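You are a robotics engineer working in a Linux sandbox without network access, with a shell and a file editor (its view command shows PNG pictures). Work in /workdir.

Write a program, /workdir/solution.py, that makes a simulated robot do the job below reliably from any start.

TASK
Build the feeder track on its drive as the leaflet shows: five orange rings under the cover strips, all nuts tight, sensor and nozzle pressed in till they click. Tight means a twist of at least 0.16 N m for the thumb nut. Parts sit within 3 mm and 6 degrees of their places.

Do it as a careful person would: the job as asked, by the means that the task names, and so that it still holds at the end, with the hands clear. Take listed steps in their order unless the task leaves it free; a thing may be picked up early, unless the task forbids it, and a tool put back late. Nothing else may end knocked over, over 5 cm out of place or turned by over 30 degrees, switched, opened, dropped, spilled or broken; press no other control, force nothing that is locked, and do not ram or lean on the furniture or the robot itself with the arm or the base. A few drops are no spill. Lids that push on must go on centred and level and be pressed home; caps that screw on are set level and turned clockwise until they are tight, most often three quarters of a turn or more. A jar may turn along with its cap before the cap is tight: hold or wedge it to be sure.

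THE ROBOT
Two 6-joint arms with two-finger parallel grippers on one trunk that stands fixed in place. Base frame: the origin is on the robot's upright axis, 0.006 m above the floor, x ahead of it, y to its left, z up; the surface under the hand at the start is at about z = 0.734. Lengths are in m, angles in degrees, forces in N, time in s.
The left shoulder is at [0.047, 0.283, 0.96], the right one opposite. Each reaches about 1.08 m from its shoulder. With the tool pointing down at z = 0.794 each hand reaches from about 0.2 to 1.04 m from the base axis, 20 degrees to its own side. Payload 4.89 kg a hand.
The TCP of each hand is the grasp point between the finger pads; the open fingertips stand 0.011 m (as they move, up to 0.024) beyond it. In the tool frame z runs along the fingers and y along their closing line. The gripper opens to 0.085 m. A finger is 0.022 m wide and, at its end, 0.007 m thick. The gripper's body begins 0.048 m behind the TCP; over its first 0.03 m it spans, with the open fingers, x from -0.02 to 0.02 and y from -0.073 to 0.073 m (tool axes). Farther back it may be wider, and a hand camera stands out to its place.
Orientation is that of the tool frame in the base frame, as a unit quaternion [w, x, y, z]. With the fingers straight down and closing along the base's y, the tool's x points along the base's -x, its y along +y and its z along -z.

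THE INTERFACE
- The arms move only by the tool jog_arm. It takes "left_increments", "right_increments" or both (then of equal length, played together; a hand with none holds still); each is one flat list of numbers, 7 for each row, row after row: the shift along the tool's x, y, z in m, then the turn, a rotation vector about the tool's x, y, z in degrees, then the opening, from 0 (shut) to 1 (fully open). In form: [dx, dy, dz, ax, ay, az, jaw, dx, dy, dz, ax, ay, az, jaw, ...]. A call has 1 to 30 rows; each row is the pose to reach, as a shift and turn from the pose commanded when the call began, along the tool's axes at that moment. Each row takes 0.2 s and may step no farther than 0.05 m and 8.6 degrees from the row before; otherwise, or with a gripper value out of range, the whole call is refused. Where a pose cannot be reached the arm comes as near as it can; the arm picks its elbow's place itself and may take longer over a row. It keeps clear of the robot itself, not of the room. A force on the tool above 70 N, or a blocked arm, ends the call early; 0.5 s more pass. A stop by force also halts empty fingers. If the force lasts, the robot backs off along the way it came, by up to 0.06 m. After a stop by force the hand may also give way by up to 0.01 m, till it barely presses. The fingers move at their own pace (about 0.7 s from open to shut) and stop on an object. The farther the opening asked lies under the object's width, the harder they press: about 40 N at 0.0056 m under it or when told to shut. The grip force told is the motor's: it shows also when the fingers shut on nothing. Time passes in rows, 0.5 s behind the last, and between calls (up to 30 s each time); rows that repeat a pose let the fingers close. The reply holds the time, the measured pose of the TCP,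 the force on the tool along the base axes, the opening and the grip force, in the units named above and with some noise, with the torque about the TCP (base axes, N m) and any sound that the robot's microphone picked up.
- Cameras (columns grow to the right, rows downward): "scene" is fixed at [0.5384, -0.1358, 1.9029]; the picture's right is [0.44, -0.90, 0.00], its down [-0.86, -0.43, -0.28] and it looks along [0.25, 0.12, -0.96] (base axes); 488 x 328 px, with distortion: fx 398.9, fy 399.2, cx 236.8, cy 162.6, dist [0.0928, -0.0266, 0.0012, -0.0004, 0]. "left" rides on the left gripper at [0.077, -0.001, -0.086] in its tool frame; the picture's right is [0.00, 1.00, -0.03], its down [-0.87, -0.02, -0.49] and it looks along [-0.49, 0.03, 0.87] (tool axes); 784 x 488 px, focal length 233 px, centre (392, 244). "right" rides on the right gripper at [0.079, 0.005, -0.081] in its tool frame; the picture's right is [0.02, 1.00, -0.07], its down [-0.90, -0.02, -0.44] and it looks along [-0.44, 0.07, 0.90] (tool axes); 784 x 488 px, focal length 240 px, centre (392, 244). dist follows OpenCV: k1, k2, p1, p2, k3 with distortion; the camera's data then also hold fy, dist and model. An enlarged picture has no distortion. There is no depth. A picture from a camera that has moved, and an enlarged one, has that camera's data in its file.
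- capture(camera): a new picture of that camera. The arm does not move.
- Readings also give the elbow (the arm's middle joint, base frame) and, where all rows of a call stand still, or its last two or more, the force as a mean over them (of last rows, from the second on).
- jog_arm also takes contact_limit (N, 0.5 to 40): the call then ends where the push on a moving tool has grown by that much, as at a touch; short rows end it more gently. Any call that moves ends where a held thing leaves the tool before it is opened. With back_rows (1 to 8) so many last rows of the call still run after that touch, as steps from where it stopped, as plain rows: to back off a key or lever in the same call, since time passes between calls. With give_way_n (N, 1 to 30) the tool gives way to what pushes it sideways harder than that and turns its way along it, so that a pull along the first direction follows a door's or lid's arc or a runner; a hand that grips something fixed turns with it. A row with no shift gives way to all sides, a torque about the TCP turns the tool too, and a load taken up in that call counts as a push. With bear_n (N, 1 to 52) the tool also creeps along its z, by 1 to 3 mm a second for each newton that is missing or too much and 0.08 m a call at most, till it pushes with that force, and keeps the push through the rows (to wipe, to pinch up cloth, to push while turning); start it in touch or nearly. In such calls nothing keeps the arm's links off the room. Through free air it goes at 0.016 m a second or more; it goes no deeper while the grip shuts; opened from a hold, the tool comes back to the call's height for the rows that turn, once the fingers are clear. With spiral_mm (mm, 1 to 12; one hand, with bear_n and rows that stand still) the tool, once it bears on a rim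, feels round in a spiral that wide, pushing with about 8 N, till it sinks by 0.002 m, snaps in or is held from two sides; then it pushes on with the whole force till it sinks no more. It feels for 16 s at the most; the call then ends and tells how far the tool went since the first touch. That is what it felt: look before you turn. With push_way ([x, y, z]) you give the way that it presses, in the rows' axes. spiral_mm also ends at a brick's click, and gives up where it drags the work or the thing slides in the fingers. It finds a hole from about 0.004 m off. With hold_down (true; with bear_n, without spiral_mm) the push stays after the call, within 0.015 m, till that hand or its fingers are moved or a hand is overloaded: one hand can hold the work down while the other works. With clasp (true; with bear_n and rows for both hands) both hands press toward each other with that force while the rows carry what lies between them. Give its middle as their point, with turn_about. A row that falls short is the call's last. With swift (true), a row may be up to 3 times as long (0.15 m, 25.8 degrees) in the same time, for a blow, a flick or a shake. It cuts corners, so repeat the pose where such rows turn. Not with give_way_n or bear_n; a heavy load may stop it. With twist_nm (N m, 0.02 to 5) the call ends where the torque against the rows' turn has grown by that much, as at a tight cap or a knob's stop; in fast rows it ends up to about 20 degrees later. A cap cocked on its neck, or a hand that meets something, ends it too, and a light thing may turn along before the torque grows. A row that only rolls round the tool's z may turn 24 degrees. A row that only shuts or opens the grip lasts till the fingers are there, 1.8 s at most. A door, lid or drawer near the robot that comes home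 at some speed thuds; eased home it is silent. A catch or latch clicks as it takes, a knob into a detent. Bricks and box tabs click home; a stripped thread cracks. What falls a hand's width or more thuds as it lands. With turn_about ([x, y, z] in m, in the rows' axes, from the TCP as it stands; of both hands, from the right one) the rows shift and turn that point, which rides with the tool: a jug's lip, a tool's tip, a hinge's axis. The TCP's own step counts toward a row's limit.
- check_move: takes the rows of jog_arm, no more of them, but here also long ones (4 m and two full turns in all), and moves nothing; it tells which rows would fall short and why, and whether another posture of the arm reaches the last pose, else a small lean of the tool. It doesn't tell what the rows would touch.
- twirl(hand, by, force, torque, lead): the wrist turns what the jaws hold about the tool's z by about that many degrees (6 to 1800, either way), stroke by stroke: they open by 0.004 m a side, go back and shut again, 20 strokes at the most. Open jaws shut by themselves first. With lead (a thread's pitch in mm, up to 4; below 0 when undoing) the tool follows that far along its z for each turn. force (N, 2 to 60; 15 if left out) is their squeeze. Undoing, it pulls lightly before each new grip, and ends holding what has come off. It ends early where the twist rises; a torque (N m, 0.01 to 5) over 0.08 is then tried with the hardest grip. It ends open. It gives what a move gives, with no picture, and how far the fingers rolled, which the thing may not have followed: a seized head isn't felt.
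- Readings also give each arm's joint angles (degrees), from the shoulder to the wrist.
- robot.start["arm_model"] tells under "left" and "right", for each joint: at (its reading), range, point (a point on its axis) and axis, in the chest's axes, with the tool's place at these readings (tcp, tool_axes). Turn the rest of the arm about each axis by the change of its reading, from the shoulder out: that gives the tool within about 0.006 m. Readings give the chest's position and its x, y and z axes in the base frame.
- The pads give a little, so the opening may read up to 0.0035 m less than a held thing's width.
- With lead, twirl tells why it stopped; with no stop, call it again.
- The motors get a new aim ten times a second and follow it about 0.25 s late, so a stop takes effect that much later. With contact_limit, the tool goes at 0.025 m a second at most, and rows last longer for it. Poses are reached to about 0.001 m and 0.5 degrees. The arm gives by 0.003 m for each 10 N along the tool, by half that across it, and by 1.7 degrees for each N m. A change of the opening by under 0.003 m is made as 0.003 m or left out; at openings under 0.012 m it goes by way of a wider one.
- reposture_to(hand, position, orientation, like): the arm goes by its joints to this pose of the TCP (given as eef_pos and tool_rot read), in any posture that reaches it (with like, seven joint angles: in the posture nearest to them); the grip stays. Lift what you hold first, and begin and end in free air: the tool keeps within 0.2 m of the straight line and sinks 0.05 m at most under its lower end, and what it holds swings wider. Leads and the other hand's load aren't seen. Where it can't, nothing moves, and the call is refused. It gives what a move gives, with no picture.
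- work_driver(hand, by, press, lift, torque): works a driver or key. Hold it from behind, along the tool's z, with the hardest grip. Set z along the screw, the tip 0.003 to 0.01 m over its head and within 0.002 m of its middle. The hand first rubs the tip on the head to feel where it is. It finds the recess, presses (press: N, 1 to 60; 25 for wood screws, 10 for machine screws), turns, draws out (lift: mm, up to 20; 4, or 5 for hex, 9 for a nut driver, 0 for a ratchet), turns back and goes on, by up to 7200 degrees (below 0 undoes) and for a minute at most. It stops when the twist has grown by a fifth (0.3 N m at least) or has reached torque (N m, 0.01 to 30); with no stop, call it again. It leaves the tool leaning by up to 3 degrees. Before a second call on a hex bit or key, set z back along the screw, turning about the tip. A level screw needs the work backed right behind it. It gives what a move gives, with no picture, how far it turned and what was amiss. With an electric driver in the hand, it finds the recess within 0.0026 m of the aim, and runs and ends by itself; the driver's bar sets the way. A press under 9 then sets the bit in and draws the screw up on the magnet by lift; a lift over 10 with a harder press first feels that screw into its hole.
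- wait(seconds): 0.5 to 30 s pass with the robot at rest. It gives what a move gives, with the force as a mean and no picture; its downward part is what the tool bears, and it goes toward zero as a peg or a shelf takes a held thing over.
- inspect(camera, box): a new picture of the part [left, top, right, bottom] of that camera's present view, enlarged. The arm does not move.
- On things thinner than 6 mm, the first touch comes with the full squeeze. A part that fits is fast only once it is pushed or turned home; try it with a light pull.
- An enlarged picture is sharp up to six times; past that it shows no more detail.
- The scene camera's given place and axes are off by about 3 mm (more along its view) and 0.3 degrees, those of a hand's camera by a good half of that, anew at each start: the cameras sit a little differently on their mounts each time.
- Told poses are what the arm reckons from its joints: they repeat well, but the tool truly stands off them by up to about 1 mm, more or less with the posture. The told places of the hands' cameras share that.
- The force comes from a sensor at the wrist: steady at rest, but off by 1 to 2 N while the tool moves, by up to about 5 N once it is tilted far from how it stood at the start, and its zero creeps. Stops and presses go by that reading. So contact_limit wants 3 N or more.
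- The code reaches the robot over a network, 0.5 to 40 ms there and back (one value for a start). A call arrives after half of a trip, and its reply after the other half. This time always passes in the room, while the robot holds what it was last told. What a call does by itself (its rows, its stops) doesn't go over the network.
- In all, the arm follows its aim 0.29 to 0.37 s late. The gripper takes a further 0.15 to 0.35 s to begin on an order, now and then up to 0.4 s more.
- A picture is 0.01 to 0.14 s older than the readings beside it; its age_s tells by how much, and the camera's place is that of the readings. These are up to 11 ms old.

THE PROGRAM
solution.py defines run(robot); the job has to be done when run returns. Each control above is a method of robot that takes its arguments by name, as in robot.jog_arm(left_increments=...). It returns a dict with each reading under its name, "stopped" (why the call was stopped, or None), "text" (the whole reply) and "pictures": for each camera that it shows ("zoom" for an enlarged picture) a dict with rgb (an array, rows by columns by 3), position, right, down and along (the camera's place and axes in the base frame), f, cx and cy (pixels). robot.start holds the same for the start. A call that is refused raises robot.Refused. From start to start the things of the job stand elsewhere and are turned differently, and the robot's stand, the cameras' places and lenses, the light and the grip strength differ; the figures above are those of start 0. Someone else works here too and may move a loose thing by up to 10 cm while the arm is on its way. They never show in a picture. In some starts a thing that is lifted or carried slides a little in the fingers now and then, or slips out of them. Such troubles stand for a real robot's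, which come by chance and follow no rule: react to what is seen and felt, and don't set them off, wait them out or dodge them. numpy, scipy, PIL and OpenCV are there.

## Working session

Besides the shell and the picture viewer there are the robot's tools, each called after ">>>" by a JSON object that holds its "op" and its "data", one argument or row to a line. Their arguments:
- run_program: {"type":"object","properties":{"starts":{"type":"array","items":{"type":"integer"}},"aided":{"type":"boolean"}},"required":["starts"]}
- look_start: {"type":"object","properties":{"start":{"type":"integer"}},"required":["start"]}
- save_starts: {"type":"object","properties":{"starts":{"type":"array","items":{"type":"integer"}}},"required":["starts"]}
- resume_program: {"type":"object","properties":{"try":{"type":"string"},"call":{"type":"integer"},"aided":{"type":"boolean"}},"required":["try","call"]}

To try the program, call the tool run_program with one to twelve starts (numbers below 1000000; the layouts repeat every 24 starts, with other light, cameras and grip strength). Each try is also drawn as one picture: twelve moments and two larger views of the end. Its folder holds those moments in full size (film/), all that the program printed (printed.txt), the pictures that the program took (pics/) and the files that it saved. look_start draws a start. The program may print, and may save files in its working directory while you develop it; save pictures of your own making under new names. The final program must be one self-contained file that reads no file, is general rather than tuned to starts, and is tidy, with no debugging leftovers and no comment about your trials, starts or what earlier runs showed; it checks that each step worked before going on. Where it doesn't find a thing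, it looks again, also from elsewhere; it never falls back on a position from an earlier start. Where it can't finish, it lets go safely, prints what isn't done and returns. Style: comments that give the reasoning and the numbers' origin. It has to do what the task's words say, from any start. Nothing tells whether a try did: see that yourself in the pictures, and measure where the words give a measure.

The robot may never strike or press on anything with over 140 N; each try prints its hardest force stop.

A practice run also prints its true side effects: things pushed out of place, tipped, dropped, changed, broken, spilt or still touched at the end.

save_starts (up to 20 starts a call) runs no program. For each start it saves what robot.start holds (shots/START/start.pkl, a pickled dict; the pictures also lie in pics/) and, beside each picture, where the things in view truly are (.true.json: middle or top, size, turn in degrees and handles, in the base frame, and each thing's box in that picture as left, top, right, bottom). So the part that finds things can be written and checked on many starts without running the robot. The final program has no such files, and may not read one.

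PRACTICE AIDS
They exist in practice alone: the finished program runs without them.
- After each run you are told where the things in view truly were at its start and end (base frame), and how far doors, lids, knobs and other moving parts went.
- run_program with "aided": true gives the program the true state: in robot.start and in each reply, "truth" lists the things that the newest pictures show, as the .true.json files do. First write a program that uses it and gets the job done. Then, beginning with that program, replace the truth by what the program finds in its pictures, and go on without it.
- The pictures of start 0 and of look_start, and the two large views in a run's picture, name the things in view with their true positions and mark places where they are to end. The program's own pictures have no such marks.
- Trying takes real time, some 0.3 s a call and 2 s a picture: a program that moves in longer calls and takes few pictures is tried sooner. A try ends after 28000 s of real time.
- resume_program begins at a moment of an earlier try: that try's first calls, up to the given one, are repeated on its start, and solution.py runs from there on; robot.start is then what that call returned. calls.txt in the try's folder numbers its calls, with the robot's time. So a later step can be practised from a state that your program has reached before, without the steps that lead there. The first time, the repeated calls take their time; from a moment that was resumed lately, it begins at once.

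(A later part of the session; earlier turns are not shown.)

```bash
cd /workdir && cat src/60_scene.py
```

```text
# ----------------------------------------------------------------------------------------------
# The scene: what lies where, and moving and looking among it
# ----------------------------------------------------------------------------------------------

class Scene:
    def __init__(self, robot):
        self.robot = robot
        self.hands = [Hand(robot, "left"), Hand(robot, "right")]
        self.busy = set(self.hands)     # the hands that are not parked
        self.table = 0.75               # a safe guess, for the first moves only
        self.drive = self.leaflet = self.table_edge = None
        self.loose = []                 # parts, racks and holder, in the base frame
        self.built = []                 # parts on the drive, in the drive's frame
        self.cluttered = None           # a chart, and where on it the table is not bare
        self.failures = []              # tool poses at which something went wrong
        self.phantoms = []              # finds that a closer look did not bear out

    @property
    def scale(self):
        return self.drive.scale

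    def assembly(self):
        body = Thing("drive body", self.scale, self.drive.T)
        return [self.drive, body] + [part.at(self.drive.T @ part.T) for part in self.built]

    def things(self):
        return (self.assembly() if self.drive else []) + self.loose

    def relief(self, margin, without=None):
        things = [thing for thing in self.things() + [self.leaflet] if thing and thing is not without]
        return Relief(self.table, things, margin)

    # ------------------------------------------------------------------------------ moving

    def travel(self, hand, goal, stride=0.04):
        """Moves through free air, no higher than need be: a part that slips then falls less far."""
        for other in self.busy - {hand}:
            self.park(other)
        self.busy = {hand}
        self.fly(hand, goal, stride)

    def fly(self, hand, goal, stride=0.04):
        def hump(needs):
            needs = ndimage.maximum_filter1d(np.maximum(needs, 0), 3)
            return np.minimum(np.maximum.accumulate(needs), np.maximum.accumulate(needs[::-1])[::-1])

        hand.take_bearings()
        # A part that nobody has seen yet, or that has been moved, may stand 30 mm high.
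        relief, path = Relief(self.table + 0.02, self.things(), 0.015), hand.sweep(hand.aim, goal)
        for _ in range(2):
            if self.leaflet:
                backs = hump([0.012 - self.leaflet_gap(hand.skin(T)) for T in path])
                path = [shift(-back * self.leaflet.T[:3, 1]) @ T for back, T in zip(backs, path)]
            lifts = hump([0.018 - relief.headroom(hand.skin(T)) for T in path])
            path = [hand.within_reach(raised(T, lift)) for lift, T in zip(lifts, path)]
        # Straight up and straight down at the ends, as far as the arm's reach allows.
        up, down = ([hand.within_reach(raised(end, share * (top[2, 3] - end[2, 3]))) for share in (0.3, 0.7)]
                    for end, top in ((hand.aim, path[0]), (goal, path[-1])))
        if not hand.move(*up, *path, *down[::-1], goal, stride=stride) or apart(hand.pose, goal)[0] > 0.01:
            raise Trouble(f"the {hand.side} arm stopped on its way: {hand.reply['stopped']}")
        if apart(hand.pose, goal)[0] > 0.002: log("ARRIVAL", apart(hand.pose, goal))  #DEV

    def leaflet_gap(self, points):
        x, y, z = apply(inverse(self.leaflet.T), points).T
        side, _, top = self.leaflet.shape.high + 0.02
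        return np.where((abs(x) < side) & (z < top), z / np.tan(np.radians(62)) - y, 1).min()

    def park(self, hand):
        """Before its own shoulder a hand is out of the other's way and clear of the table."""
        self.fly(hand, shift(0.45, 0.5 if hand.side == "left" else -0.5, self.table + 0.3) @ POINTING_DOWN)
        self.busy.discard(hand)

    def hand_near(self, point):
        return self.hands[int(point[1] < 0)]

    def hand_for(self, point):
        """The hand that is at work, if the point is well within its sight, or else the nearer one."""
        for hand in self.busy:
            if Posture(hand.side, shift(point) @ POINTING_DOWN).stretch < LONGEST_STRETCH + 0.05:
                return hand
        return self.hand_near(point)

    # ------------------------------------------------------------------------------ looking

    def viewpoints(self, hand, point, distance, sight):
        """Tool poses from which the camera sees the point along about that line of sight, best first."""
        outward, yaw, options = hand.outward(point), yaw_of(hand.aim), []
        for lean, turned in itertools.product(range(-10, 41, 10), range(-180, 180, 15)):
            R = attitude(leaning(outward, lean), yaw + turned)
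            for slant, farther in itertools.product(range(-20, 46, 5), (1, 1.25, 1.6)):
                ray = unit(unit(sight) + np.tan(np.radians(slant)) * outward)
                x, y, z = ray @ R[:3, :3]
                ahead, aside = np.degrees(np.arctan2([-x, y], z))
                if -2 < ahead < 32 and abs(aside) < 35:     # where no finger is in the picture
                    cost = (abs(slant) + 30 * farther + 0.08 * abs(turned) + 0.2 * abs(lean)
                            + 0.2 * abs(ahead - 12) + 0.05 * abs(aside))
                    eye = point - farther * distance * ray
                    options.append((cost, pose(R[:3, :3], eye - R[:3, :3] @ hand.mount[:3, 3])))
        poses = np.array([T for _, T in sorted(options, key=lambda option: option[0])])
        return poses[Posture(hand.side, poses).feasible(0.002)]

    def look(self, hand, point, distance, sight=-Z):
        """Brings the camera to bear on a point; from another side, if the drive hides it."""
        relief, walls = self.relief(0.015), Relief(self.table, self.assembly() if self.drive else [], 0.004)
        for degrees in (0, 50, -50, 100, -100, 180):
            for T in self.viewpoints(hand, point, distance, apply(turn(Z, degrees), sight)):
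                ray = np.linspace(point, apply(T, hand.mount[:3, 3]), 30)
                in_sight = walls.headroom(ray) > 0 or walls.headroom(ray[:1]) <= 0
                if in_sight and relief.headroom(hand.skin(T)) > 0.018:
                    return self.travel(hand, T)
        raise Trouble(f"the {hand.side} camera cannot get a view of {np.round(point, 2)}")

    def overview(self, points):
        """Wide pictures from 0.35 m over the points, one arm's first."""
        views = []
        for point in sorted(points, key=lambda point: self.hand_near(point) not in self.busy):
            hand = self.hand_near(point)
            beyond = Posture(hand.side, shift(point) @ POINTING_DOWN).stretch - LONGEST_STRETCH
            point = np.asarray(point) - max(beyond - 0.17, 0) * hand.outward(point)
            self.look(hand, point, 0.35)
            if hand.grey is None:
                hand.mount = true_mount(hand.finger_pictures(), hand.told_mount)
            views.append(hand.view(point, 0.21))
            if hand.grey is None:
                hand.grey = np.median(views[-1].rgb[::4, ::4], axis=(0, 1))
        return views

    def find_the_drive(self):
        views = []
        for x, ys in ((0.83, (0.26, 0.08)), (0.7, (0.15, 0.45)), (0.95, (0.45, 0.15))):
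            views += self.overview([(x, side * y, self.table) for y in ys for side in (1, -1)])
            score, drive = find_drive(views)
            log("drive at first", round(score, 2), drive.scale, drive.T[:3, 3])  #DEV
            if score > 0.5:     # it may show in one picture only, which leaves its distance open
                around = apply(drive.T, [(-0.13, 0.03, 0), (0, -0.08, 0), (0.13, 0.03, 0)])
                views += self.overview([(*point[:2], self.table) for point in around])
                score, drive = find_drive(best_views(views, drive.middle, 5))
            log("drive", round(score, 2), drive.scale, drive.T[:3, 3])  #DEV
            if score > 0.62:
                self.drive, self.table = drive, drive.corners[:, 2].min()
                return views
        raise Trouble("the drive is nowhere to be seen")

    def table_points(self, rows, columns):
        """Points on the table in the drive's axes, in a snaking order."""
        return [apply(self.drive.T, [x, y, self.table - self.drive.T[2, 3]])
                for n, y in enumerate(rows) for x in columns[::-1 if n % 2 else 1]]

    def survey(self):
        for hand in self.hands:
            self.park(hand)
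        views = self.find_the_drive()
        views += self.overview(self.table_points((0.21, 0, -0.21), np.linspace(-0.44, 0.44, 5)))
        chart, yaw = Chart(views), heading(self.drive.T[:3, 0])
        edges = chart.edges(self.table)
        along, across, _ = np.moveaxis(apply(inverse(self.drive.T), chart.points(self.table)), -1, 0)

        bare = (abs(along) < 0.45) & (abs(across) < 0.2) & (cv2.blur(abs(edges), (31, 31)) < 0.05)
        for hand in self.hands:
            pixels = [(view, view.project(chart.points(self.table)[bare][::7])) for view in views if view.hand is hand]
            hand.grey = np.median(np.vstack([view.rgb[tuple(np.int32(at[view.shows(at)]).T[::-1])]
                                             for view, at in pixels]), axis=0)

        turns = yaw + np.arange(-25, 25, 0.5)
        self.leaflet = find_leaflet(chart, self.table, (across > 0.1) & (abs(along) < 0.6), turns)
        in_front = (across < -0.12) & (abs(along) < 0.6)
        self.table_edge = chart.border(edges * in_front, np.full(edges.shape, 0.5, np.float32), 0.8, turns)
        points = chart.points(self.table)
        on_table = (abs(along) < 0.5) & (abs(across) < 0.33) & (apply(inverse(self.table_edge), points)[..., 1] > 0.02)
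        self.cluttered = Chart([]), ~on_table | (cv2.blur(abs(chart.edges(self.table + 0.01)), (9, 9)) > 0.06)
        for kind in KINDS:
            self.loose += [thing for score, thing in self.search(kind, KINDS[kind].count, chart) if score > 0.7]
        dev_survey(self, chart)  #DEV

    def search(self, kind, count, chart):
        """Matches of a kind on the table and its racks, apart from the things already known."""
        points = chart.points(self.table)
        x, y, _ = np.moveaxis(apply(inverse(self.leaflet.T), points), -1, 0)
        allowed = (y < 0.005) | (abs(x) > self.leaflet.shape.high[0] - 0.005)
        allowed &= apply(inverse(self.table_edge), points)[..., 1] > -0.06
        allowed &= abs(apply(inverse(self.drive.T), points)[..., 0]) < 0.64
        # Parts lie on the table, on a rack's board (6 mm) or on its battens (14 mm).
        floors = self.table + np.array([0] if kind in ("big rack", "ring rack", "holder") else [0.002, 0.012])
        return find_things(kind, count, self.scale, chart, floors, allowed, self.things(), self.phantoms)

    def search_track(self, kind, chart):
        """Matches of a kind that has fallen onto the drive or onto what is built there."""
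        x, y, _ = np.moveaxis(apply(inverse(self.drive.T), chart.points(self.table)), -1, 0)
        allowed, top = (abs(x) < 0.13) & (abs(y) < 0.045), self.drive.T[2, 3]
        return [match for floors in ([0.003, 0.013], [0.022, 0.032]) for match in
                find_things(kind, 1, self.scale, chart, top + np.array(floors), allowed, self.things(), self.phantoms)]

    def look_for(self, kind, point):
        """Finds a part that has been moved or dropped: round where it was last, then everywhere."""
        point = np.array([*point[:2], self.table])
        around = [point + apply(turn(Z, degrees), 0.09 * X) for degrees in (45, 135, 225, 315)]
        views, matches = [], []
        for points in (around, self.table_points((-0.25, -0.08, 0.12), np.linspace(-0.53, 0.53, 6))):
            views += self.overview(points)
            chart = Chart(views)
            matches += self.search(kind, 1, chart)
            if all(score < 0.92 for score, _ in matches):
                matches += self.search_track(kind, chart)
            dev_chart(self, chart, [thing for _, thing in matches])  #DEV
            if any(score > 0.75 for score, _ in matches):
                break
        # A part that leans on something matches only half as well; the closer look will tell.
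        score, part = max(matches, key=lambda match: match[0], default=(0, None))
        if score > 0.4:
            log("look_for", kind, score, part.middle, "from", point, dev_err(part))  #DEV
            part.is_fresh = True
            self.loose.append(part)

    def stopovers(self, part, kept_free=()):
        """Poses on bare table in which a part may be let go, and how far (mm) it topples down from each."""
        chart, cluttered = self.cluttered
        points = chart.points(self.table)
        others = [thing for thing in (*self.things(), self.leaflet, *kept_free) if thing is not part]
        taken = cluttered | (Relief(self.table, others, 0.01).under(points) > self.table + MM)
        free = ndimage.distance_transform_edt(~taken) * chart.cell
        ways = [(lie, height, 0) for lie in KINDS[part.kind].lies for height in ((0, 6) if part.kind == "bed" else (0,))]
        ways += [((X, tilt), fall, fall) for tilt in TOPPLES.get(part.kind, ()) for fall in (1, 5, 9, 18, 30)]
        lying = [(resting(part.kind, part.scale, turn(Z, yaw) @ turn(*lie), (0, 0, height * MM)), fall)
                 for lie, height, fall in ways for yaw in range(0, 360, 15)]
        # Roomy spots near the part, well within an arm's reach and not behind the drive come first.
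        x, y, _ = np.moveaxis(apply(inverse(self.drive.T), points), -1, 0)
        reach = np.linalg.norm(abs(points[..., :2]) - abs(ARM_BASE[:2]), axis=-1)
        merit = (np.minimum(free, part.shape.size[0] / 2 + 0.05) - 0.05 * np.linalg.norm(points - part.middle, axis=-1)
                 - 0.3 * np.maximum(reach - 0.82, 0) - 0.025 * ((abs(x) < 0.17) & (y > 0)))
        found, spots = [], 0
        for _ in range(60):
            spot, count = points[np.unravel_index(merit.argmax(), merit.shape)], len(found)
            for thing, fall in lying:
                cells = (apply(thing.T, thing.shape.skin)[:, :2] + spot[:2] - chart.low) / chart.cell
                if ndimage.map_coordinates(free, cells.T[::-1], order=0).min() > 0.012:
                    found.append((shift(spot) @ thing.T, fall))
            spots += len(found) > count
            if spots == 5:
                break
            merit[np.linalg.norm(points - spot, axis=-1) < (0.12 if len(found) > count else 0.03)] = -1
        # Long parts may also go across the big rack's battens.
        relief = Relief(self.table, [thing for thing in others if thing.kind != "big rack"], 0.015)
        for rack in [t for t in self.loose if t.kind == "big rack" and part.shape.is_long]:
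            for x, yaw in itertools.product(np.arange(-0.09, 0.1, 0.015), (75, 90, 105, 255, 270, 285)):
                T = rack.T @ shift(x, 0, rack.shape.high[2]) @ turn(Z, yaw)
                if relief.under(apply(T, part.shape.skin)).max() < self.table + MM:
                    found.append((T, 0))
        return [T for T, _ in found], np.array([fall for _, fall in found])
```

```bash
cd /workdir && cat src/40_arm.py
```

```text
# ----------------------------------------------------------------------------------------------
# The arms
# ----------------------------------------------------------------------------------------------

# Link sizes, from robot.start["arm_model"] turned back to zero readings. The left arm is the
# mirror image of the right one.
ARM_BASE = np.array([0.06, -0.42, 0.96])
UPPER_ARM, FOREARM, WRIST_ASIDE, WRIST_AHEAD, HAND_LENGTH = 0.425, 0.392, 0.134, 0.100, 0.242
LONGEST_STRETCH = 0.812     # upper arm and forearm with 13 degrees left in the elbow
MIRROR = np.diag([1.0, -1, 1, 1])
POINTING_DOWN = pose(np.diag([-1.0, 1, -1]))
GIVE = 0.4 * MM             # how far arm and pads yield to a newton along the tool
FINGER_GAP = 3.5 * MM       # between each open pad and a part


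def open_for(width):
    return max(width + 2 * FINGER_GAP, 0.0125)     # narrower openings go by way of a wider one


class Posture:
    """The elbow-up posture of an arm for a tool pose, or for an array of them."""

    def __init__(self, side, T):
        self.flip = MIRROR if side == "left" else np.eye(4)
        x, y, z, place = np.moveaxis((self.flip @ T @ self.flip)[..., :3, :], -1, 0)
        self.wrist = place - HAND_LENGTH * z - ARM_BASE
        radius = np.maximum(np.linalg.norm(self.wrist[..., :2], axis=-1), WRIST_ASIDE + 0.01)
        base = np.arctan2(self.wrist[..., 1], self.wrist[..., 0]) - np.arcsin(WRIST_ASIDE / radius)
        self.ahead = np.stack([np.cos(base), np.sin(base), 0 * base], -1)
        aside = self.ahead[..., [1, 0, 2]] * [-1, 1, 1]
        self.bend = np.degrees(np.arccos(np.clip(dot(z, aside), -1, 1)))
        self.roll = self.flip[1, 1] * np.degrees(np.arctan2(dot(x, aside), dot(y, aside)))
        nod = np.arctan2(-dot(z, self.ahead), -z[..., 2])
        self.out = dot(self.wrist, self.ahead) - WRIST_AHEAD * np.cos(nod)
        self.up = self.wrist[..., 2] + WRIST_AHEAD * np.sin(nod)
        self.stretch = np.hypot(self.out, self.up)
        self.outward = self.ahead @ self.flip[:3, :3]

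    def feasible(self, spare=0.0):
        return ((0.3 < self.stretch) & (self.stretch < LONGEST_STRETCH - spare)
                & (abs(self.bend - 90) < 62) & (abs(self.roll) < 171))

    def joints(self):
        """The wrist's two ends, the forearm's end and the elbow."""
        opening = np.arccos(min((UPPER_ARM ** 2 + self.stretch ** 2 - FOREARM ** 2)
                                / (2 * UPPER_ARM * self.stretch), 1))
        lean = np.arctan2(self.out, self.up) - opening
        in_plane = [(dot(self.wrist, self.ahead), self.wrist[2]), (self.out, self.up),
                    (UPPER_ARM * np.sin(lean), UPPER_ARM * np.cos(lean))]
        return apply(self.flip, ARM_BASE + [self.wrist, *(a * self.ahead + b * Z for a, b in in_plane)])


def camera_pose(picture):
    u, _, vt = np.linalg.svd(np.transpose([picture[k] for k in ("right", "down", "along")]))
    return pose(u @ vt, picture["position"])


def attitude(direction, yaw):
    """The tool pointing down and turned by yaw, then swung to point along the direction."""
    return swing(-Z, direction) @ turn(Z, yaw) @ POINTING_DOWN


def yaw_of(T):
    return heading((swing(T[:3, 2], -Z) @ T @ POINTING_DOWN)[:3, 0])


def leaning(way, degrees):
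    """Straight down, leant toward a level direction."""
    return np.sin(np.radians(degrees)) * way - np.cos(np.radians(degrees)) * Z


@functools.lru_cache(None)
def hand_skin(opening_mm):
    """Points on the fingers and on the rest of the hand with its camera, in the tool's frame."""
    def skin(half, outline, spacing, x=0.0):
        ring = np.vstack([np.linspace(a, b, int(np.hypot(*np.subtract(a, b)) / spacing) + 1, False)
                          for a, b in zip(outline, outline[1:] + outline[:1])])
        return np.array([(x + dx, y, z) for y, z in ring
                         for dx in np.linspace(-half, half, int(2 * half / spacing) + 2)])

    pieces = gripper_pieces(opening_mm * MM)
    fingers = [skin(half, outline, 4 * MM) for half, outline in pieces if half < 0.012]
    rest = [skin(half, outline, 12 * MM) for half, outline in pieces if half >= 0.012]
    camera = [(-0.028, -0.068), (-0.028, -0.13), (0.028, -0.13), (0.028, -0.068)]
    return np.vstack(fingers), np.vstack(rest + [skin(0.034, camera, 12 * MM, 0.082)])


def arm_skin(side, T):
    """Points on the underside of the wrist and the forearm, whose housings are 60 mm in radius."""
    joints = [apply(T, [0, 0, -0.19]), *Posture(side, T).joints()]
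    spine = np.vstack([np.linspace(a, b, 6) for a, b in zip(joints, joints[1:])])
    ball = unit(np.array([(x, y, z) for x in (-1, 0, 1) for y in (-1, 0, 1) for z in (-1.5, -0.3)]))
    return (spine[:, None] + 0.06 * ball).reshape(-1, 3)


def paced(waypoints, stride):
    """Rows along a path, at most a stride and 8 degrees apart, with a soft start and end."""
    lengths = [max(d / stride, a / 8, 1e-6) for d, a in map(apart, waypoints, waypoints[1:])]
    marks = np.r_[0, np.cumsum(lengths)]
    count = np.arange(1, int(marks[-1]) + 4)
    speeds = np.minimum(np.minimum(count, count[::-1]) / 2.5, 1)
    places = np.interp(np.cumsum(speeds) / speeds.sum() * marks[-1], marks, np.arange(len(marks)))
    legs = np.minimum(places.astype(int), len(lengths) - 1)
    return [between(waypoints[k], waypoints[k + 1], at - k) for k, at in zip(legs, places)]


class Trouble(Exception):
    """A step did not work out."""


class Hand:
    """One arm with its gripper and camera. pose is what it reads, aim what it was last told."""

    def __init__(self, robot, side):
        self.robot, self.side = robot, side
        self.sounds = []
        self.note(robot.start)
        self.aim, self.jaw = self.pose, FULL_OPENING
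        self.lens = robot.start["pictures"][side]
        self.mount = self.told_mount = inverse(self.pose) @ camera_pose(self.lens)
        self.grey = None        # how this camera shows the table
        self.load = None        # the thing in the fingers, posed in the tool's frame
        self.origin = None      # where that thing lay
        self.dropped = None     # the thing that left the fingers, where it did

    def note(self, reply):
        w, x, y, z = reply[self.side + "_tool_rot"]
        self.pose = pose(Rotation.from_quat([x, y, z, w]).as_matrix(), reply[self.side + "_eef_pos"])
        self.opening = reply[self.side + "_grip_width"]
        self.force = np.array(reply[self.side + "_contact_force"])
        self.moment = np.array(reply[self.side + "_moment"])
        self.reply = reply
        if reply.get("heard"):
            self.sounds.append(str(reply["heard"]))
            log("HEARD", reply["heard"])  #DEV

    @property
    def carried(self):
        """The load in the base frame."""
        return self.load and self.load.at(self.pose @ self.load.T)

    def play(self, rows, **options):
        """Runs poses as rows; tells whether they ran to their end."""
        for first in range(0, len(rows), 30):
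            batch, held = rows[first:first + 30], self.opening
            numbers = [float(n) for step in inverse(self.aim) @ np.array(batch)
                       for n in (*step[:3, 3], *rotation_vector(step), self.jaw / FULL_OPENING)]
            self.note(self.robot.jog_arm(**{self.side + "_increments": numbers}, **options))
            # After a stop or a press, the robot counts on from about where it got to.
            self.aim = self.pose if self.reply["stopped"] or "bear_n" in options else batch[-1]
            if self.load and self.opening < 0.4 * held:
                self.dropped, self.load = self.carried, None
                log("DROP", self.reply["stopped"], self.dropped.middle)  #DEV
                raise Trouble("a part slipped out of the fingers")
            if self.reply["stopped"]:
                return False
        return True

    def move(self, *waypoints, stride=0.04, **options):
        rows = paced([self.aim, *waypoints], stride)
        return self.play(rows + rows[-1:], **options)

    def take_bearings(self):
        """In free air the reading tells what the robot counts from, but for half a least step."""
        distance, degrees = apart(self.pose, self.aim)
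        self.aim = between(self.aim, self.pose, 1 if distance > MM or degrees > 0.6 else 0.5)

    def home_in(self, T):
        """Reaches a pose as nearly as the arm can: it makes no step of less than a millimetre."""
        for _ in range(4):
            self.take_bearings()
            if self.approach(T, limit=6) > 2.5 * MM:
                raise Trouble("something is in the hand's way")
            distance, degrees = apart(self.pose, T)
            if distance < 0.7 * MM and degrees < 0.4:
                break

    def approach(self, T, limit=4):
        """Goes to a pose until it meets something for good; tells how far short of it."""
        for _ in range(4):
            before = self.pose
            if self.move(T, stride=0.004, contact_limit=limit) or apart(before, self.pose)[0] < MM:
                break
        return apart(self.pose, T)[0]

    def set_down(self, height):
        """Lowers the tool until it is borne, giving way to what guides it; tells how far above the height."""
        free = self.force
        for _ in range(8):
            before = self.pose[2, 3]
            self.move(raised(self.aim, min(height - before, 0) - 2.5 * MM), stride=0.003, contact_limit=6)
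            felt = self.force - free
            log("  down", (self.pose[2, 3] - height) / MM, felt, bool(self.reply["stopped"]))  #DEV
            if np.hypot(*felt[:2]) > 2:
                self.move(shift(GIVE * felt * [0.6, 0.6, 0.5]) @ self.aim)
            elif felt[2] > 3.5 or before - self.pose[2, 3] < 0.4 * MM or self.pose[2, 3] < height - 6 * MM:
                break
        return self.pose[2, 3] - height

    def bear_down(self, push, rows, **options):
        """Runs rows while pushing straight down with so many newtons, however the tool leans."""
        self.play(rows, bear_n=push, push_way=[float(n) for n in -self.aim[2, :3]], **options)

    def grip(self, opening):
        self.jaw = float(np.clip(opening, 0, FULL_OPENING))
        self.play([self.aim] * 2)

    def let_go(self):
        """Opens a little and draws back; gives what it held."""
        part, self.load = self.carried, None
        if self.jaw < self.opening - MM:
            self.grip(open_for(self.opening))
        self.play([self.within_reach(backed(self.aim, mm * MM)) for mm in (5, 12, 22, 30, 34, 34)])
        return part

    def enlarge(self, points):
        """An enlarged picture that holds the points (tool frame) as far as the camera sees them."""
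        size = np.array(self.lens["rgb"].shape[1::-1])
        local = apply(inverse(self.told_mount), points)
        pixels = self.lens["f"] * local[:, :2] / np.maximum(local[:, 2:], 0.005)
        pixels = np.clip(pixels + [self.lens["cx"], self.lens["cy"]], 0, size)
        half = size * max((np.ptp(pixels, axis=0) / size).max(), 1 / 6) / 2     # sharp up to 6 times
        middle = np.clip((pixels.min(0) + pixels.max(0)) / 2, half, size - half)
        corners = [int(round(n)) for n in (*(middle - half), *(middle + half))]
        return self.robot.inspect(camera=self.side, box=corners)["pictures"]["zoom"]

    def finger_pictures(self):
        return [self.enlarge([(x, y * side, z) for x in (-0.017, 0.017) for y in (0.035, 0.057)
                              for z in (-0.032, 0.017)]) for side in (-1, 1)]

    def view(self, points, margin):
        """A picture of the points (base frame) with a margin round them."""
        around = margin * np.vstack([np.eye(3), -np.eye(3)])
        local = apply(inverse(self.pose), np.reshape(points, (-1, 1, 3)) + around).reshape(-1, 3)
        picture = self.enlarge(local)
        tool = camera_pose(picture) @ inverse(self.told_mount)
        return View(picture, tool @ self.mount, tool, self)

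    def reaches(self, T):
        return Posture(self.side, T).feasible()

    def outward(self, point):
        """The level direction in which the arm stretches toward a point."""
        return Posture(self.side, shift(point) @ POINTING_DOWN).outward

    def within_reach(self, T):
        """The pose, drawn toward the shoulder as far as need be."""
        for _ in range(3):
            posture = Posture(self.side, T)
            T = shift(-max(posture.stretch - LONGEST_STRETCH, 0) * posture.outward) @ T
        return T

    def skin(self, T):
        points = list(hand_skin(round(max(self.jaw, self.opening) / MM)))
        if self.load:
            points.append(apply(self.load.T, self.load.shape.skin))
        return np.vstack([apply(T, np.vstack(points)), arm_skin(self.side, T)])

    def sweep(self, A, B):
        """Poses from A to B, turning the way round that keeps the wrist inside its range."""
        rolled = Posture(self.side, B).roll - Posture(self.side, A).roll
        yaw = yaw_of(A)
        by = min(wrap(yaw_of(B) - yaw) + np.array([-360, 0, 360]), key=lambda by: abs(by + rolled))
        count = int(max(apart(A, B)[0] / 0.015, abs(by) / 7, angle(A[:3, 2], B[:3, 2]) / 4)) + 2
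        return [shift(A[:3, 3] + share * (B[:3, 3] - A[:3, 3]))
                @ attitude(unit(A[:3, 2] + share * (B[:3, 2] - A[:3, 2])), yaw + share * by)
                for share in np.linspace(0, 1, count)]
```

```bash
cd /workdir && cat src/70_grips.py
```

```text
# ----------------------------------------------------------------------------------------------
# Choosing a grip that works both where a part lies and where it has to go
# ----------------------------------------------------------------------------------------------

# A pinch, in the part's frame and in mm: the closing line, the way the fingers point, the width,
# the spots that may come between the pads, how far the tips may pass them (best first), and the
# steepest slant of the fingers with which the part can still be built in.
Pinch = collections.namedtuple("Pinch", "across toward width spots depths slant")
BLOCK_PINCHES = [Pinch(X, -Z, 19.8, [(0, 0, 22)], (9, 6, 3), 55),
                 Pinch(Y, -Z, 31.7, [(0, 0, 24)], (5, 3), 55),
                 *(Pinch(Z, toward, 29.7, [(0, 0, 15.15)], (5, 2), -1) for toward in (X, Y))]
PINCHES = {
    "bed": [Pinch(Y, -Z, 59, [(x, 0, 4) for x in (0, -9, 9, -18, 18)], (9, 6, 3, 1), 35),
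            Pinch(Y, -Z, 59, [(x, 0, 4) for x in (-34, 34, -50, 50)], (6, 3, 1), -1)],
    "rail": [Pinch(Y, -Z, 12.8, [(x, 0, 5.5) for x in (0, -12, 12, -24, 24)], (4.2, 3, 1.5), 25),
             Pinch(Y, -Z, 12.8, [(x, 0, 5.5) for x in (-45, 45, -70, 70, -95, 95)], (4.2, 1.5), -1)]
    + [Pinch(Z, side * Y, 9, [(x, 0, 4.5) for x in (0, -30, 30, -60, 60, -90, 90)], (5, 2, -1), -1)
       for side in (-1, 1)],
    "strip": [Pinch(Y, -Z, 2.8, [(0, 7, 11)], (6.5, 4), 30),
              Pinch(X, -Z, 27.8, [(0, 7, 11)], (6.5, 4, 1), 30),
              Pinch(Z, -Y, 3, [(x, 6, 1.5) for x in (-28, 28, -48, 48, -68, 68)], (4, 2.5), -1),
              Pinch(Z, Y, 3, [(x, -3, 1.5) for x in (0, -35, 35, -68, 68)], (5, 3), -1),
              Pinch(Y, -Z, 16.8, [(x, 0, 2) for x in (-35, 35, -68, 68)], (1.2,), -1)],
    "stop": BLOCK_PINCHES,
    "air": BLOCK_PINCHES,
    "ring": [Pinch(X, -Z, 31.9, [(0, 0, 3.5)], (1.5, 0.5), 12)],
    "nut": [Pinch(X, -Z, 21.6, [(0, 0, 12)], (6, 4, 2), 50),
            Pinch(Z, Y, 16.6, [(0, 0, 8.3)], (5, 2), -1)],
    "nozzle": [Pinch(X, -Z, 13.8, [(0, 0, z) for z in (30, 33)], (7, 5, 3, 1), 55),
               Pinch(X, Z, 7.9, [(0, 0, 7)], (4, 2), -1),
               Pinch(Z, Y, 38.3, [(0, 0, 19.55)], (4, 2), -1)],
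    "sensor": [Pinch(X, -Z, 13.8, [(0, 0, z) for z in (29, 32, 35)], (7, 5, 3, 1), 55),
               Pinch(X, Z, 11.8, [(0, 0, 7)], (4, 2), -1),
               Pinch(Z, Y, 42.4, [(0, 0, 21.5)], (4, 2), -1)],
}
SLANTS = [0, 3, 6, 9, 12, 16, *range(20, 181, 5)]

# Let go at one of these tilts, a part falls upright: its centroid is then inside its lowest edge.
TOPPLES = {"ring": (60, 70), "strip": (-60, 60, 67), "rail": (-45, 45)}

# The tool's pose in the part's frame, whether the part can be built in when held so, and by how
# much the fingers may come short of that pose and still hold it.
Hold = collections.namedtuple("Hold", "cost width tool builds spare")
# The tool's pose for taking the part, and the pose that the part is to be brought into.
Plan = collections.namedtuple("Plan", "cost hand hold take goal")


def bites(shape, tool, width):
    """Whether the hand would meet the part anywhere but with its pads."""
    points = apply(tool, np.vstack(hand_skin(round(width / MM) + 1)))
    points = points[((points > shape.low) & (points < shape.high)).all(1)]
    return any((solid.depth(points) < 0).any() for solid in shape.solids)


@functools.lru_cache(None)
def holds(kind, scale):
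    found, k, shape = [], scale * MM, kit_shape(kind, scale)
    for number, pinch in enumerate(PINCHES[kind]):
        is_across = pinch.across is Z or (shape.is_long and pinch.across is Y)
        slants = sorted({side * slant for slant in SLANTS for side in (-1, 1) if slant <= 40 or not is_across})
        for side, slant in itertools.product((-1, 1), slants):
            y = side * pinch.across
            R = turn(y, slant) @ pose(np.c_[np.cross(y, pinch.toward), y, pinch.toward])
            asides = (0, -4, 4, -7, 7, -9, 9) if slant % 90 and not is_across else (0,)
            for spot, depth, aside in itertools.product(pinch.spots, pinch.depths, asides):
                cost = (2 * number + 0.2 * (abs(spot[0]) + abs(spot[2] - pinch.spots[0][2]))
                        + 3 * pinch.depths.index(depth) + 0.6 * abs(aside) + 8 * (abs(aside) > 7))
                tool = shift(k * np.array(spot)) @ R @ shift(aside * MM, 0, k * depth - fingertip(k * pinch.width))
                if not bites(shape, tool, k * pinch.width):
                    spare = k * (depth - min(pinch.depths) + 2)
                    found.append(Hold(cost, k * pinch.width, tool, abs(slant) <= pinch.slant, spare))
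    return found


def twins(kind, T):
    """The poses in which a part looks just as it does in this one."""
    return [T @ turn(Z, degrees) for degrees in range(0, 360, KINDS[kind].period or 10)]


def backed(T, distance):
    """A tool pose drawn back as steeply as the gap between its fingers allows."""
    return shift(distance * unit(Z - T[2, 1] * T[:3, 1])) @ T


class Room:
    """Tells whether the hand fits in somewhere."""

    def __init__(self, scene, without=None):
        self.fine, self.coarse = scene.relief(1 * MM, without), scene.relief(7 * MM, without)
        self.table, self.failures = scene.table, scene.failures

    def is_clear(self, hand, T, *openings):
        skins = [hand_skin(round(opening / MM)) for opening in openings]
        return (all(self.fine.headroom(apply(T, fingers)) > 0.6 * MM for fingers, _ in skins)
                and self.coarse.headroom(apply(T, skins[-1][1])) > 5 * MM
                and self.coarse.headroom(arm_skin(hand.side, T)) > 10 * MM)

    def fits(self, hand, T, *openings):
        return hand.reaches(T) and self.is_clear(hand, T, *openings)

    def grips(self, hand, T, width):
        """Whether the hand has room to come in open and to shut."""
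        way_in = (hand.within_reach(backed(T, mm * MM)) for mm in (12, 22, 34))
        return (self.fits(hand, T, width, open_for(width))
                and all(self.is_clear(hand, before, open_for(width)) for before in way_in))

    def costs(self, hand, tools, widths):
        """For tool poses (holds by poses): how awkward each is, infinite where it plainly fails."""
        posture = Posture(hand.side, tools)
        tilt = np.degrees(np.arccos(np.clip(-tools[..., 2, 2], -1, 1)))
        costs = (0.2 * tilt + (tilt / 12) ** 2 + np.maximum(abs(posture.roll) - 120, 0) / 25
                 + 100 * np.maximum(posture.stretch - 0.78, 0)
                 + 250 * np.maximum(self.table + 0.17 - ARM_BASE[2] - posture.wrist[..., 2], 0))
        costs[~posture.feasible() | (tilt > 70)] = np.inf
        at = np.nonzero(np.isfinite(costs))
        tools, widths = tools[at], widths[at[0]]

        def heights(relief, points):
            points = points @ np.swapaxes(tools[:, :3, :3], 1, 2) + tools[:, None, :3, 3]
            return (points[..., 2] - relief.under(points)).min(1, initial=1)

        corners = np.array([(x, y, 1) for x in (-1, 1) for y in (-1, 1)])
        pads = np.c_[0 * widths, widths / 2 + FINGER_GAP, fingertip(widths)][:, None]
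        tips = corners * (pads + [0.011, 0.007, 0])
        body = np.hstack([corners * (pads + [0.0195, 0.013, -0.046]), corners * (pads + [0.014, 0.031, -0.050]),
                          corners * np.c_[(0 * widths + 0.014, *knuckle(widths + 2 * FINGER_GAP))][:, None],
                          corners * (0 * pads + [0.034, 0.028, -0.068]) + [0.082, 0, 0]])
        wrist = 0 * pads + [0, 0, -0.19]
        meets = ((heights(self.fine, tips) < 0.6 * MM) | (heights(self.coarse, body) < 5 * MM)
                 | (heights(self.coarse, wrist) < 0.07))
        costs[at] += np.where(meets, np.inf, 2 * (heights(self.coarse, tips) < 0))
        for T in self.failures:
            is_near = np.linalg.norm(tools[:, :3, 3] - T[:3, 3], axis=1) < 0.02
            costs[at] += 4 * (is_near & ((tools[:, :3, :3] * T[:3, :3]).sum((1, 2)) > 2.9))
        return costs


class Planner:
    """Finds the grip for a part: straight to its seat, or to a stopover for a better grip."""

    STOPOVER = 25       # what setting a part down and taking it again costs

    def __init__(self, scene, part, start):
        self.scene, self.part, self.room = scene, part, Room(scene, part)
        self.holds = holds(part.kind, part.scale)
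        self.own, self.widths, self.tools, self.builds, spares = map(np.array, zip(*self.holds))
        is_round = not KINDS[part.kind].period
        if is_round and abs(start[2, 2]) < 0.95:    # lying: its x is made level, for the pads to close along
            start = start @ turn(Z, heading(start[2, :2]) + 90)
        straight = [T for T in twins(part.kind, start) if not is_round or abs(T[2, 0]) < 0.6]
        # At a price, the shutting fingers may turn a part a little, or roll a long one.
        nudges = [(0, np.eye(4))]
        if not is_round or abs(start[2, 2]) < 0.95:
            nudges += [(30, turn(Z, degrees)) for degrees in (-7, 7) if part.kind != "bed"]
        if part.shape.is_long:
            nudges += [(3 * abs(degrees), turn(start[:3, 0], degrees)) for degrees in (-4, 4, -8, 8, -13, 13)]
        middle = apply(start, part.shape.middle)
        self.starts = [about(middle, nudge) @ T for _, nudge in nudges for T in straight]
        self.taking = self.costs(self.starts) + np.repeat([price for price, _ in nudges], len(straight))
        # Of a rolled hand one fingertip stands higher, and that one too has to reach well down the part.
        rolls = np.repeat([np.hypot(*nudge[2, :2]) for _, nudge in nudges], len(straight))
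        self.taking[:, np.outer(self.widths / 2, rolls) > spares[:, None] - 1.5 * MM] = np.inf

    def costs(self, poses):
        """Hands by holds by the part's poses."""
        return np.array([np.hstack([self.room.costs(hand, (T @ self.tools)[:, None], self.widths)
                                    for T in poses]) for hand in self.scene.hands])

    def best(self, starts, taking, goals, giving, surcharges=0):
        """The cheapest pair of ends that stands the close check, and the goal's number.

        Ends that fail the check are struck out."""
        totals = self.own + taking.min(2) + (giving + surcharges).min(2)
        while np.isfinite(totals.min()):
            h, n = at = np.unravel_index(totals.argmin(), totals.shape)
            hand, hold = self.scene.hands[h], self.holds[n]
            start, goal = taking[at].argmin(), (giving[at] + surcharges).argmin()
            if not self.room.grips(hand, starts[start] @ hold.tool, hold.width):
                taking[h, n, start] = np.inf
            elif not self.room.grips(hand, goals[goal] @ hold.tool, hold.width):
                giving[h, n, goal] = np.inf
            else:
                return Plan(totals[at], hand, hold, starts[start] @ hold.tool, goals[goal]), goal
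            totals[at] = hold.cost + taking[at].min() + (giving[at] + surcharges).min()
        return None, None

    def any_grip(self):
        """A plan, or None, that takes the part and leaves it where it is."""
        return self.best(self.starts, self.taking, self.starts, self.taking)[0]

    def aside(self, kept_free):
        """A plan, or None, that only takes the part out of the way."""
        stops = [T for T, fall in zip(*self.scene.stopovers(self.part, kept_free))
                 if 0 < fall < 10 or angle(T[2, :3], self.part.T[2, :3]) < 20 or T[2, 2] > 0.99]
        return self.best(self.starts, self.taking, stops, self.costs(stops))[0] if stops else None

    def plan(self, seat, lift, stopovers_made):
        """A plan, or None, and whether it leads to the seat, which is entered from so far above."""
        if np.isinf(self.taking).all():
            return None, False
        seats, toll = twins(self.part.kind, seat), self.STOPOVER * (1 + stopovers_made)
        seating = self.costs(seats) + 0.3 * self.costs([raised(T, lift) for T in seats])
        seating[:, ~self.builds] = np.inf
        if self.part.kind == "ring":    # the fingers have to stand over the rails
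            seating[:, :, [abs(T[:3, 0] @ seat[:3, 1]) < 0.99 for T in seats]] = np.inf
        direct, _ = self.best(self.starts, self.taking, seats, seating)
        if direct and direct.cost < toll + 10:
            return direct, True

        stops, falls = self.scene.stopovers(self.part)
        if not stops:
            return direct, True
        goals, giving = seats + stops, np.dstack([seating, self.costs(stops)])
        ends = np.r_[np.zeros(len(seats)), np.where(falls, toll + 10 + falls, np.inf)]
        for _ in range(40):
            # From the seat backward: what it costs to go on from each stopover, by up to two more.
            onward, struck = ends, np.isinf(giving).sum()
            for _ in range(3):
                from_hold = self.own + (giving + onward).min(2)
                onward = np.where(np.isinf(ends), toll + (giving + from_hold[..., None]).min((0, 1)), ends)
            plan, first = _, n = self.best(self.starts, self.taking, goals, giving, onward)
            # The close check of the way on may strike out what made that stopover cheap.
            for _ in range(3):
                if n is not None and np.isinf(ends[n]):
                    _, n = self.best(goals[n:n + 1], giving[..., n:n + 1], goals, giving, onward)
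            if not plan or np.isinf(giving).sum() == struck:
                break
        return plan, bool(plan) and first < len(seats)
```

```bash
cd /workdir && cat src/80_handler.py
```

```text
# ----------------------------------------------------------------------------------------------
# Handling parts: looking at them closely, taking them, setting them down
# ----------------------------------------------------------------------------------------------

CLOSE_REACHES = (2, 1.5, 1, 0.7, 0.5, 0.4)
# In a close picture most of a part's edges show; at its empty place hardly any do.
CERTAIN, PRESENT = 0.7, 0.5
AS_GRIPPED = (0.5, 0.3, 0.5, 1, 1, 1)     # how well a grip tells a part's pose, in mm and degrees


def levelled(thing):
    """The pose, or that of a way to lie on level ground if it is within 1.3 mm of it across the thing."""
    up = thing.T[2, :3]
    for lie in KINDS[thing.kind].lies:
        ideals = np.array([T[2, :3] for T in twins(thing.kind, turn(*lie))])
        ideal = ideals[(ideals @ up).argmax()]
        if not KINDS[thing.kind].period:
            ideal = np.r_[unit(up[:2]) * np.linalg.norm(ideal[:2]), ideal[2]]
        if np.ptp(thing.shape.corners @ (ideal - up)) < 1.3 * MM:
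            return about(thing.middle, swing(thing.T[:3, :3] @ ideal, Z)) @ thing.T
    return thing.T


class Handler(Scene):
    def neighbours(self, thing):
        """The other things that are near enough to hide some of this one."""
        return [other for other in self.things() if other is not thing and "rack" not in other.kind
                and np.linalg.norm(other.middle - thing.middle) < (other.shape.size[0] + thing.shape.size[0]) / 2 + 0.06]

    def examine(self, part):
        """Measures a part from two sides; gives the views. One that has gone is looked for."""
        hand, views, others = self.hand_for(part.middle), [], self.neighbours(part)
        outward = hand.outward(part.middle)
        aside = unit(np.cross(Z, part.T[:3, 0] if part.shape.is_long else outward))
        for side in (-1, 1):
            self.look(hand, part.middle, 0.2 if part.shape.is_long else 0.16, 0.5 * side * aside + 0.25 * outward - Z)
            views.append(hand.view(part.corners, 0.018))
        foot = [*apply(part.T, part.shape.centroid)[:2], part.corners[:, 2].min()]
        headings = round(heading(part.T[:3, 0])) + np.arange(0, 360, 180 if part.shape.is_long else 15)
        knocked = np.add.outer(headings, range(-15, 16, 3) if part.shape.is_long else 0).ravel()
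        matches, likeness = [], KINDS[part.kind].likeness
        for guesses, offsets, tilt in (([part, *ways_to_lie(part.kind, self.scale, foot, headings)], grid(5, 5, 9), 2),
                                       (ways_to_lie(part.kind, self.scale, foot, knocked), grid(18, 18, 12), 2),
                                       (ways_to_lean(part, self.table), grid(6, 6, 9), 10)):
            score, found = recognise(guesses, views, offsets, others, 0.5, tilt)
            matches.append((score if found.corners[:, 2].min() > self.table - 4 * MM else 0, found))
            if matches[-1][0] > max(CERTAIN, 0.88 * likeness):
                break
        score, found = max(matches, key=lambda match: match[0])
        log("examine", part.kind, [m[0] for m in matches], np.round((found.middle - part.middle) / MM, 1), "tilt", round(angle(found.T[:3, 2], Z), 1), dev_err(found))  #DEV
        dev_pic("exam", views, [(found.shape, found.T)], part)  #DEV
        was_fresh, part.is_fresh = part.is_fresh, False
        if score < (0.55 if was_fresh else 0.66) * likeness:
            self.loose.remove(part)
            self.phantoms += [part] * was_fresh
            self.look_for(part.kind, part.middle)
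            raise Trouble("the part was not where it had been")
        part.T = levelled(found)
        sunk = -Relief(self.table, [thing for thing in self.loose if "rack" in thing.kind], 0).headroom(part.corners)
        part.T = raised(part.T, max(self.table - part.corners[:, 2].min(), sunk if sunk < 2.5 * MM else 0, 0))
        return views

    def take(self, part, plan, views):
        hand, in_part, others = plan.hand, inverse(part.T) @ plan.take, self.neighbours(part)
        failures, self.failures = self.failures, self.failures + [plan.take] * (1 + part.troubles)     # until it holds
        hand.jaw = open_for(plan.hold.width)
        self.travel(hand, hand.within_reach(backed(plan.take, 0.032)))
        views = [view for view in views if view.hand is hand] + [hand.view(part.corners, 0.012)]
        part.T = fit(part.shape, part.T, views, CLOSE_REACHES, (2, 2, 0.8, 0.01, 0.01, 3), blockers=others)
        score = edge_score(part.shape, part.T, views[-1:], 0.5, others)
        log("hover", score, dev_err(part))  #DEV
        dev_pic("hover", views[-1:], [(part.shape, part.T)], part)  #DEV
        if score < 0.8 * PRESENT:
            raise Trouble("the part has been moved")
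        take = part.T @ in_part
        hand.home_in(hand.within_reach(backed(take, 0.022)))
        short = hand.approach(take)
        if short < plan.hold.spare:
            if short > 1.2 * MM:    # the tips stand on something, and they swing forward as they shut
                hand.move(raised(hand.pose, fingertip(plan.hold.width) - fingertip(hand.opening) + 0.5 * MM))
            hand.grip(0)
        log("gripped", short, hand.opening, plan.hold.width, hand.force, mmd(inverse(take) @ hand.pose))  #DEV
        if short >= plan.hold.spare or abs(hand.opening - plan.hold.width) > 2 * MM:
            raise Trouble("the fingers did not get hold of the part")
        self.failures = failures
        # The pads centre the part between them; along their faces it stays where it was.
        hand.load = part.at(shift(apply(inverse(hand.pose), take[:3, 3]) * [1, 0, 1]) @ inverse(plan.hold.tool))
        hand.origin = hand.carried.T
        self.loose.remove(part)
        lay = min(twins(part.kind, inverse(hand.pose) @ part.T), key=lambda T: apart(T, hand.load.T)[1])
        hand.move(hand.within_reach(raised(hand.aim, 0.02)), stride=0.01)
        if part.shape.is_long and apart(lay, hand.load.T)[1] > 3:   # friction may keep it from turning square
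            views = [hand.view(hand.carried.corners, 0.01).from_tool()]
            fits = [fit(part.shape, between(hand.load.T, lay, share), views, CLOSE_REACHES, AS_GRIPPED)
                    for share in (0, 0.5, 1)]
            log("nudge", apart(lay, hand.load.T)[1], [edge_score(part.shape, T, views, 0.5) for T in fits], [dev_err(part.at(hand.pose @ T)) for T in fits], angle(hand.carried.T[:3, 2], Z))  #DEV
            hand.load.T = max(fits, key=lambda T: edge_score(part.shape, T, views, 0.5))

    def measure_load(self, hand, refine=False):
        """Finds how the part sits in the fingers; tells whether it has slid or turned in them."""
        load, pads = hand.load, Z * (fingertip(hand.opening) - 6 * MM)
        views = [hand.view(hand.carried.corners, 0.01).from_tool()]
        down = unit(-hand.pose[2, :3] * [1, 0, 1])
        frame = np.c_[np.cross(Y, down), Y, down]
        # One picture tells depth poorly, so each freer reading has to suit it clearly better:
        # as gripped, slid downward, or slid and turned anyhow.
        matches = []
        for handicap, sigmas, slides in (
                (0, AS_GRIPPED, [(0, 0, 0)]),
                (0.02, (0.5, 0.3, 4, 1, 1, 1), [(0, z, 0) for z in (0, 3, 6, 9, 12, -3)]),
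                (0.06, (3, 0.3, 4, 3, 6, 3), itertools.product((0, -4, 4), (0, 4, 8), (0, -4, 4, -10, 10, -20, 20)))):
            for x, z, degrees in slides:
                guess = shift(frame @ [x * MM, 0, z * MM]) @ about(pads, turn(Y, degrees)) @ load.T
                T = fit(load.shape, guess, views, CLOSE_REACHES, sigmas, frame)
                matches.append((edge_score(load.shape, T, views, 0.5) - handicap, load.at(T)))
        score, found = max(matches, key=lambda match: match[0])
        log("load" if found is matches[0][1] else "load SLID", score, matches[0][0], np.round(frame.T @ (found.middle - load.middle) * 1000, 2), np.round(rotation_vector(found.T @ inverse(load.T)), 1), dev_err(found.at(hand.pose @ found.T)))  #DEV
        dev_pic("load", views, [(found.shape, found.T)], load)  #DEV
        if score < 0.9 * PRESENT:
            raise Trouble("the part sits askew in the fingers")
        has_slid = found is not matches[0][1]
        if has_slid or refine:
            hand.load = found
        return has_slid

    def put_down(self, hand, goal):
        """Sets the load on the table in this pose, unless something has come to lie there."""
        tool = goal @ inverse(hand.load.T)
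        self.travel(hand, hand.within_reach(raised(tool, 0.035)))
        hand.take_bearings()
        short = hand.approach(tool)
        log("put down", short, mmd(goal))  #DEV
        if short > 8 * MM and not any(apart(T, tool)[0] < 0.02 for T in self.failures):
            self.failures += [tool] * 3
            raise Trouble("something lies where the part was to be set down")
        self.loose.append(hand.let_go())

    def set_aside(self, hand):
        """Sets the load down where that is easiest, however it sits in the fingers."""
        room, part = Room(self), hand.carried
        stops = np.array([T for stop in [hand.origin] + self.stopovers(part)[0] for T in twins(part.kind, stop)])
        for height in (0, 3 * MM, 7 * MM, 15 * MM):     # the tips may stand out beyond the part
            tools = raised(stops, height) @ inverse(hand.load.T)
            costs = room.costs(hand, tools[None], np.array([hand.opening]))[0]
            for n in np.argsort(costs)[:np.isfinite(costs).sum()]:
                if room.grips(hand, tools[n], hand.opening):
                    return self.put_down(hand, raised(stops[n], height))
        return self.put_down(hand, hand.origin)

    def move_aside(self, part, views, kept_free):
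        """Carries a part to a free spot; tells whether there was a grip for that."""
        plan = Planner(self, part, part.T).aside(kept_free)
        if plan:
            self.take(part, plan, views)
            self.measure_load(plan.hand)
            self.put_down(plan.hand, plan.goal)
        return bool(plan)

    def shove_poses(self, part, by):
        """A hand and the poses between which its shut fingers push a part by so much, or None."""
        room, crowded, way = Room(self, part), Room(self), unit(by)
        skin, centre = apply(part.T, part.shape.skin), apply(part.T, part.shape.centroid)
        if any(room.fine.headroom(skin + share * by) < -4 * MM for share in np.linspace(0.15, 1, 18)):
            return None
        behind = centre + (((skin - centre) @ way).min() - 4 * MM) * way
        slopes = np.unique(np.tan(np.radians(np.outer((-1, 1), SLANTS[:14]))))
        leans = sorted(itertools.product(slopes, slopes), key=lambda lean: np.hypot(*lean))
        for (along, across), yaw in itertools.product(leans, range(0, 360, 90)):
            R = attitude(unit(along * way + across * np.cross(Z, way) - Z), heading(way) + yaw)
            tips = apply(R, hand_skin(0)[0])
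            tips = tips[tips[:, 2] < tips[:, 2].min() + max(np.ptp(skin[:, 2]) - 2 * MM, MM)]
            front = tips[tips @ way > (tips @ way).max() - 2 * MM].mean(0)
            start = shift(*(behind - front)[:2], 0) @ R
            tips = apply(start, hand_skin(0)[0])
            low = max(skin[:, 2].min() - tips[:, 2].min(), *(-room.fine.headroom(tips + d) for d in (0, by / 2, by)))
            path = [shift(share * (by + 4 * MM * way)) @ raised(start, low + 1.5 * MM) for share in np.linspace(0, 1, 15)]
            for hand in self.hands:
                if (tips[:, 2].min() + low < centre[2] and hand.reaches(raised(path[0], 0.03))
                        and crowded.fits(hand, path[0], 0) and all(room.fits(hand, T, 0) for T in path[::-1])):
                    return hand, path[0], path[-1]
        return None

    def shoves(self, part, plan_from):
        """Shoves (cost, shift, hand and poses, parts in the way) after which there is a plan."""
        is_round = not KINDS[part.kind].period
        stands_round = is_round and abs(part.T[2, 2]) > 0.95
        axis = part.T[:3, 2 if is_round and not stands_round else abs(part.T[2, :3]).argmin()]
        ways = [turn(Z, heading(axis) + degrees)[:3, 0] for degrees in range(0, 360, 45 if stands_round else 90)]
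        shifts = [distance * way for distance in (0.02, 0.05, 0.09) for way in ways]
        if not part.shape.is_long:      # close behind the drive, the hand has room only along it
            shifts += [side * distance * self.drive.T[:3, 0] for distance in (0.07, 0.14, 0.21) for side in (-1, 1)]
        for by in shifts:
            scene = copy.copy(self)
            lane = Relief(self.table, [part.at(shift(share * by) @ part.T) for share in np.linspace(0.2, 1, 9)], 0.013)
            in_way = [other for other in self.loose if other.kind in PINCHES and other is not part
                      and lane.under(apply(other.T, other.shape.skin)).max() > self.table + MM]
            scene.loose = [thing for thing in self.loose if thing not in in_way]
            poses = apply(inverse(self.table_edge), part.middle + by)[1] > 0.03 and scene.shove_poses(part, by)
            plan = poses and plan_from(scene, shift(by) @ part.T)
            if plan:
                lengthwise = part.shape.is_long * abs(by @ axis)     # which may tip it off its rack
                yield plan.cost + 10 * len(in_way) + 50 * np.linalg.norm(by) + 500 * lengthwise, by, poses, in_way

    def shove(self, part, plan_from):
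        """Pushes a part that no grip gets at to where one does, or first takes another out of its way."""
        for _, by, (hand, start, end), in_way in sorted(self.shoves(part, plan_from), key=lambda shove: shove[0]):
            log("shove", part.kind, by, angle(start[:3, 2], -Z), [t.kind for t in in_way])  #DEV
            lane = [part.at(shift(share * by) @ part.T) for share in np.linspace(0, 1.2, 9)]
            if in_way and not all(Planner(self, other, other.T).aside(lane) for other in in_way):
                continue
            for other in in_way:
                if not self.move_aside(other, self.examine(other), lane):
                    raise Trouble("another part is in the way")
            if in_way:
                return
            hand.jaw = 0
            self.travel(hand, hand.within_reach(raised(start, np.ptp(part.corners[:, 2]) + 0.02)))
            hand.take_bearings()
            if hand.approach(start) > 3 * MM:
                raise Trouble("the fingers do not get behind the part")
            short = hand.approach(raised(end, hand.pose[2, 3] - start[2, 3]), limit=8)
            part.T = shift(by - short * unit(by)) @ part.T
            hand.move(hand.within_reach(shift(-3 * MM * unit(by)) @ hand.aim))
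            hand.let_go()
            return
        raise Trouble("no hand can get at the part")

    def empty_hands(self):
        for hand in [hand for hand in self.hands if hand in self.busy]:
            for _ in range(3):
                try:
                    self.set_aside(hand) if hand.load else hand.let_go()
                    break
                except (Trouble, self.robot.Refused) as trouble:
                    print("While letting go:", trouble)

    def recover(self):
        """After trouble: both hands empty and clear, and a dropped part found again."""
        self.empty_hands()
        for hand in self.hands:
            dropped, hand.dropped = hand.dropped, None
            if dropped:
                self.look_for(dropped.kind, dropped.middle)

    def persist(self, name, work):
        """Calls work, with a count of what it has told so far, until it tells "done"."""
        told, in_trouble = collections.Counter(), False
        while not told["done"]:
            if told["trouble"] >= 8 or sum(told.values()) >= 24:
                raise Trouble("too many tries have failed")
            try:
                if in_trouble:
                    self.recover()
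                told[work(told)] += 1
                in_trouble = False
            except (Trouble, self.robot.Refused) as trouble:
                print(f"{name}: {trouble}")
                log("TROUBLE", trouble)  #DEV
                told["trouble"] += 1
                in_trouble = True
```

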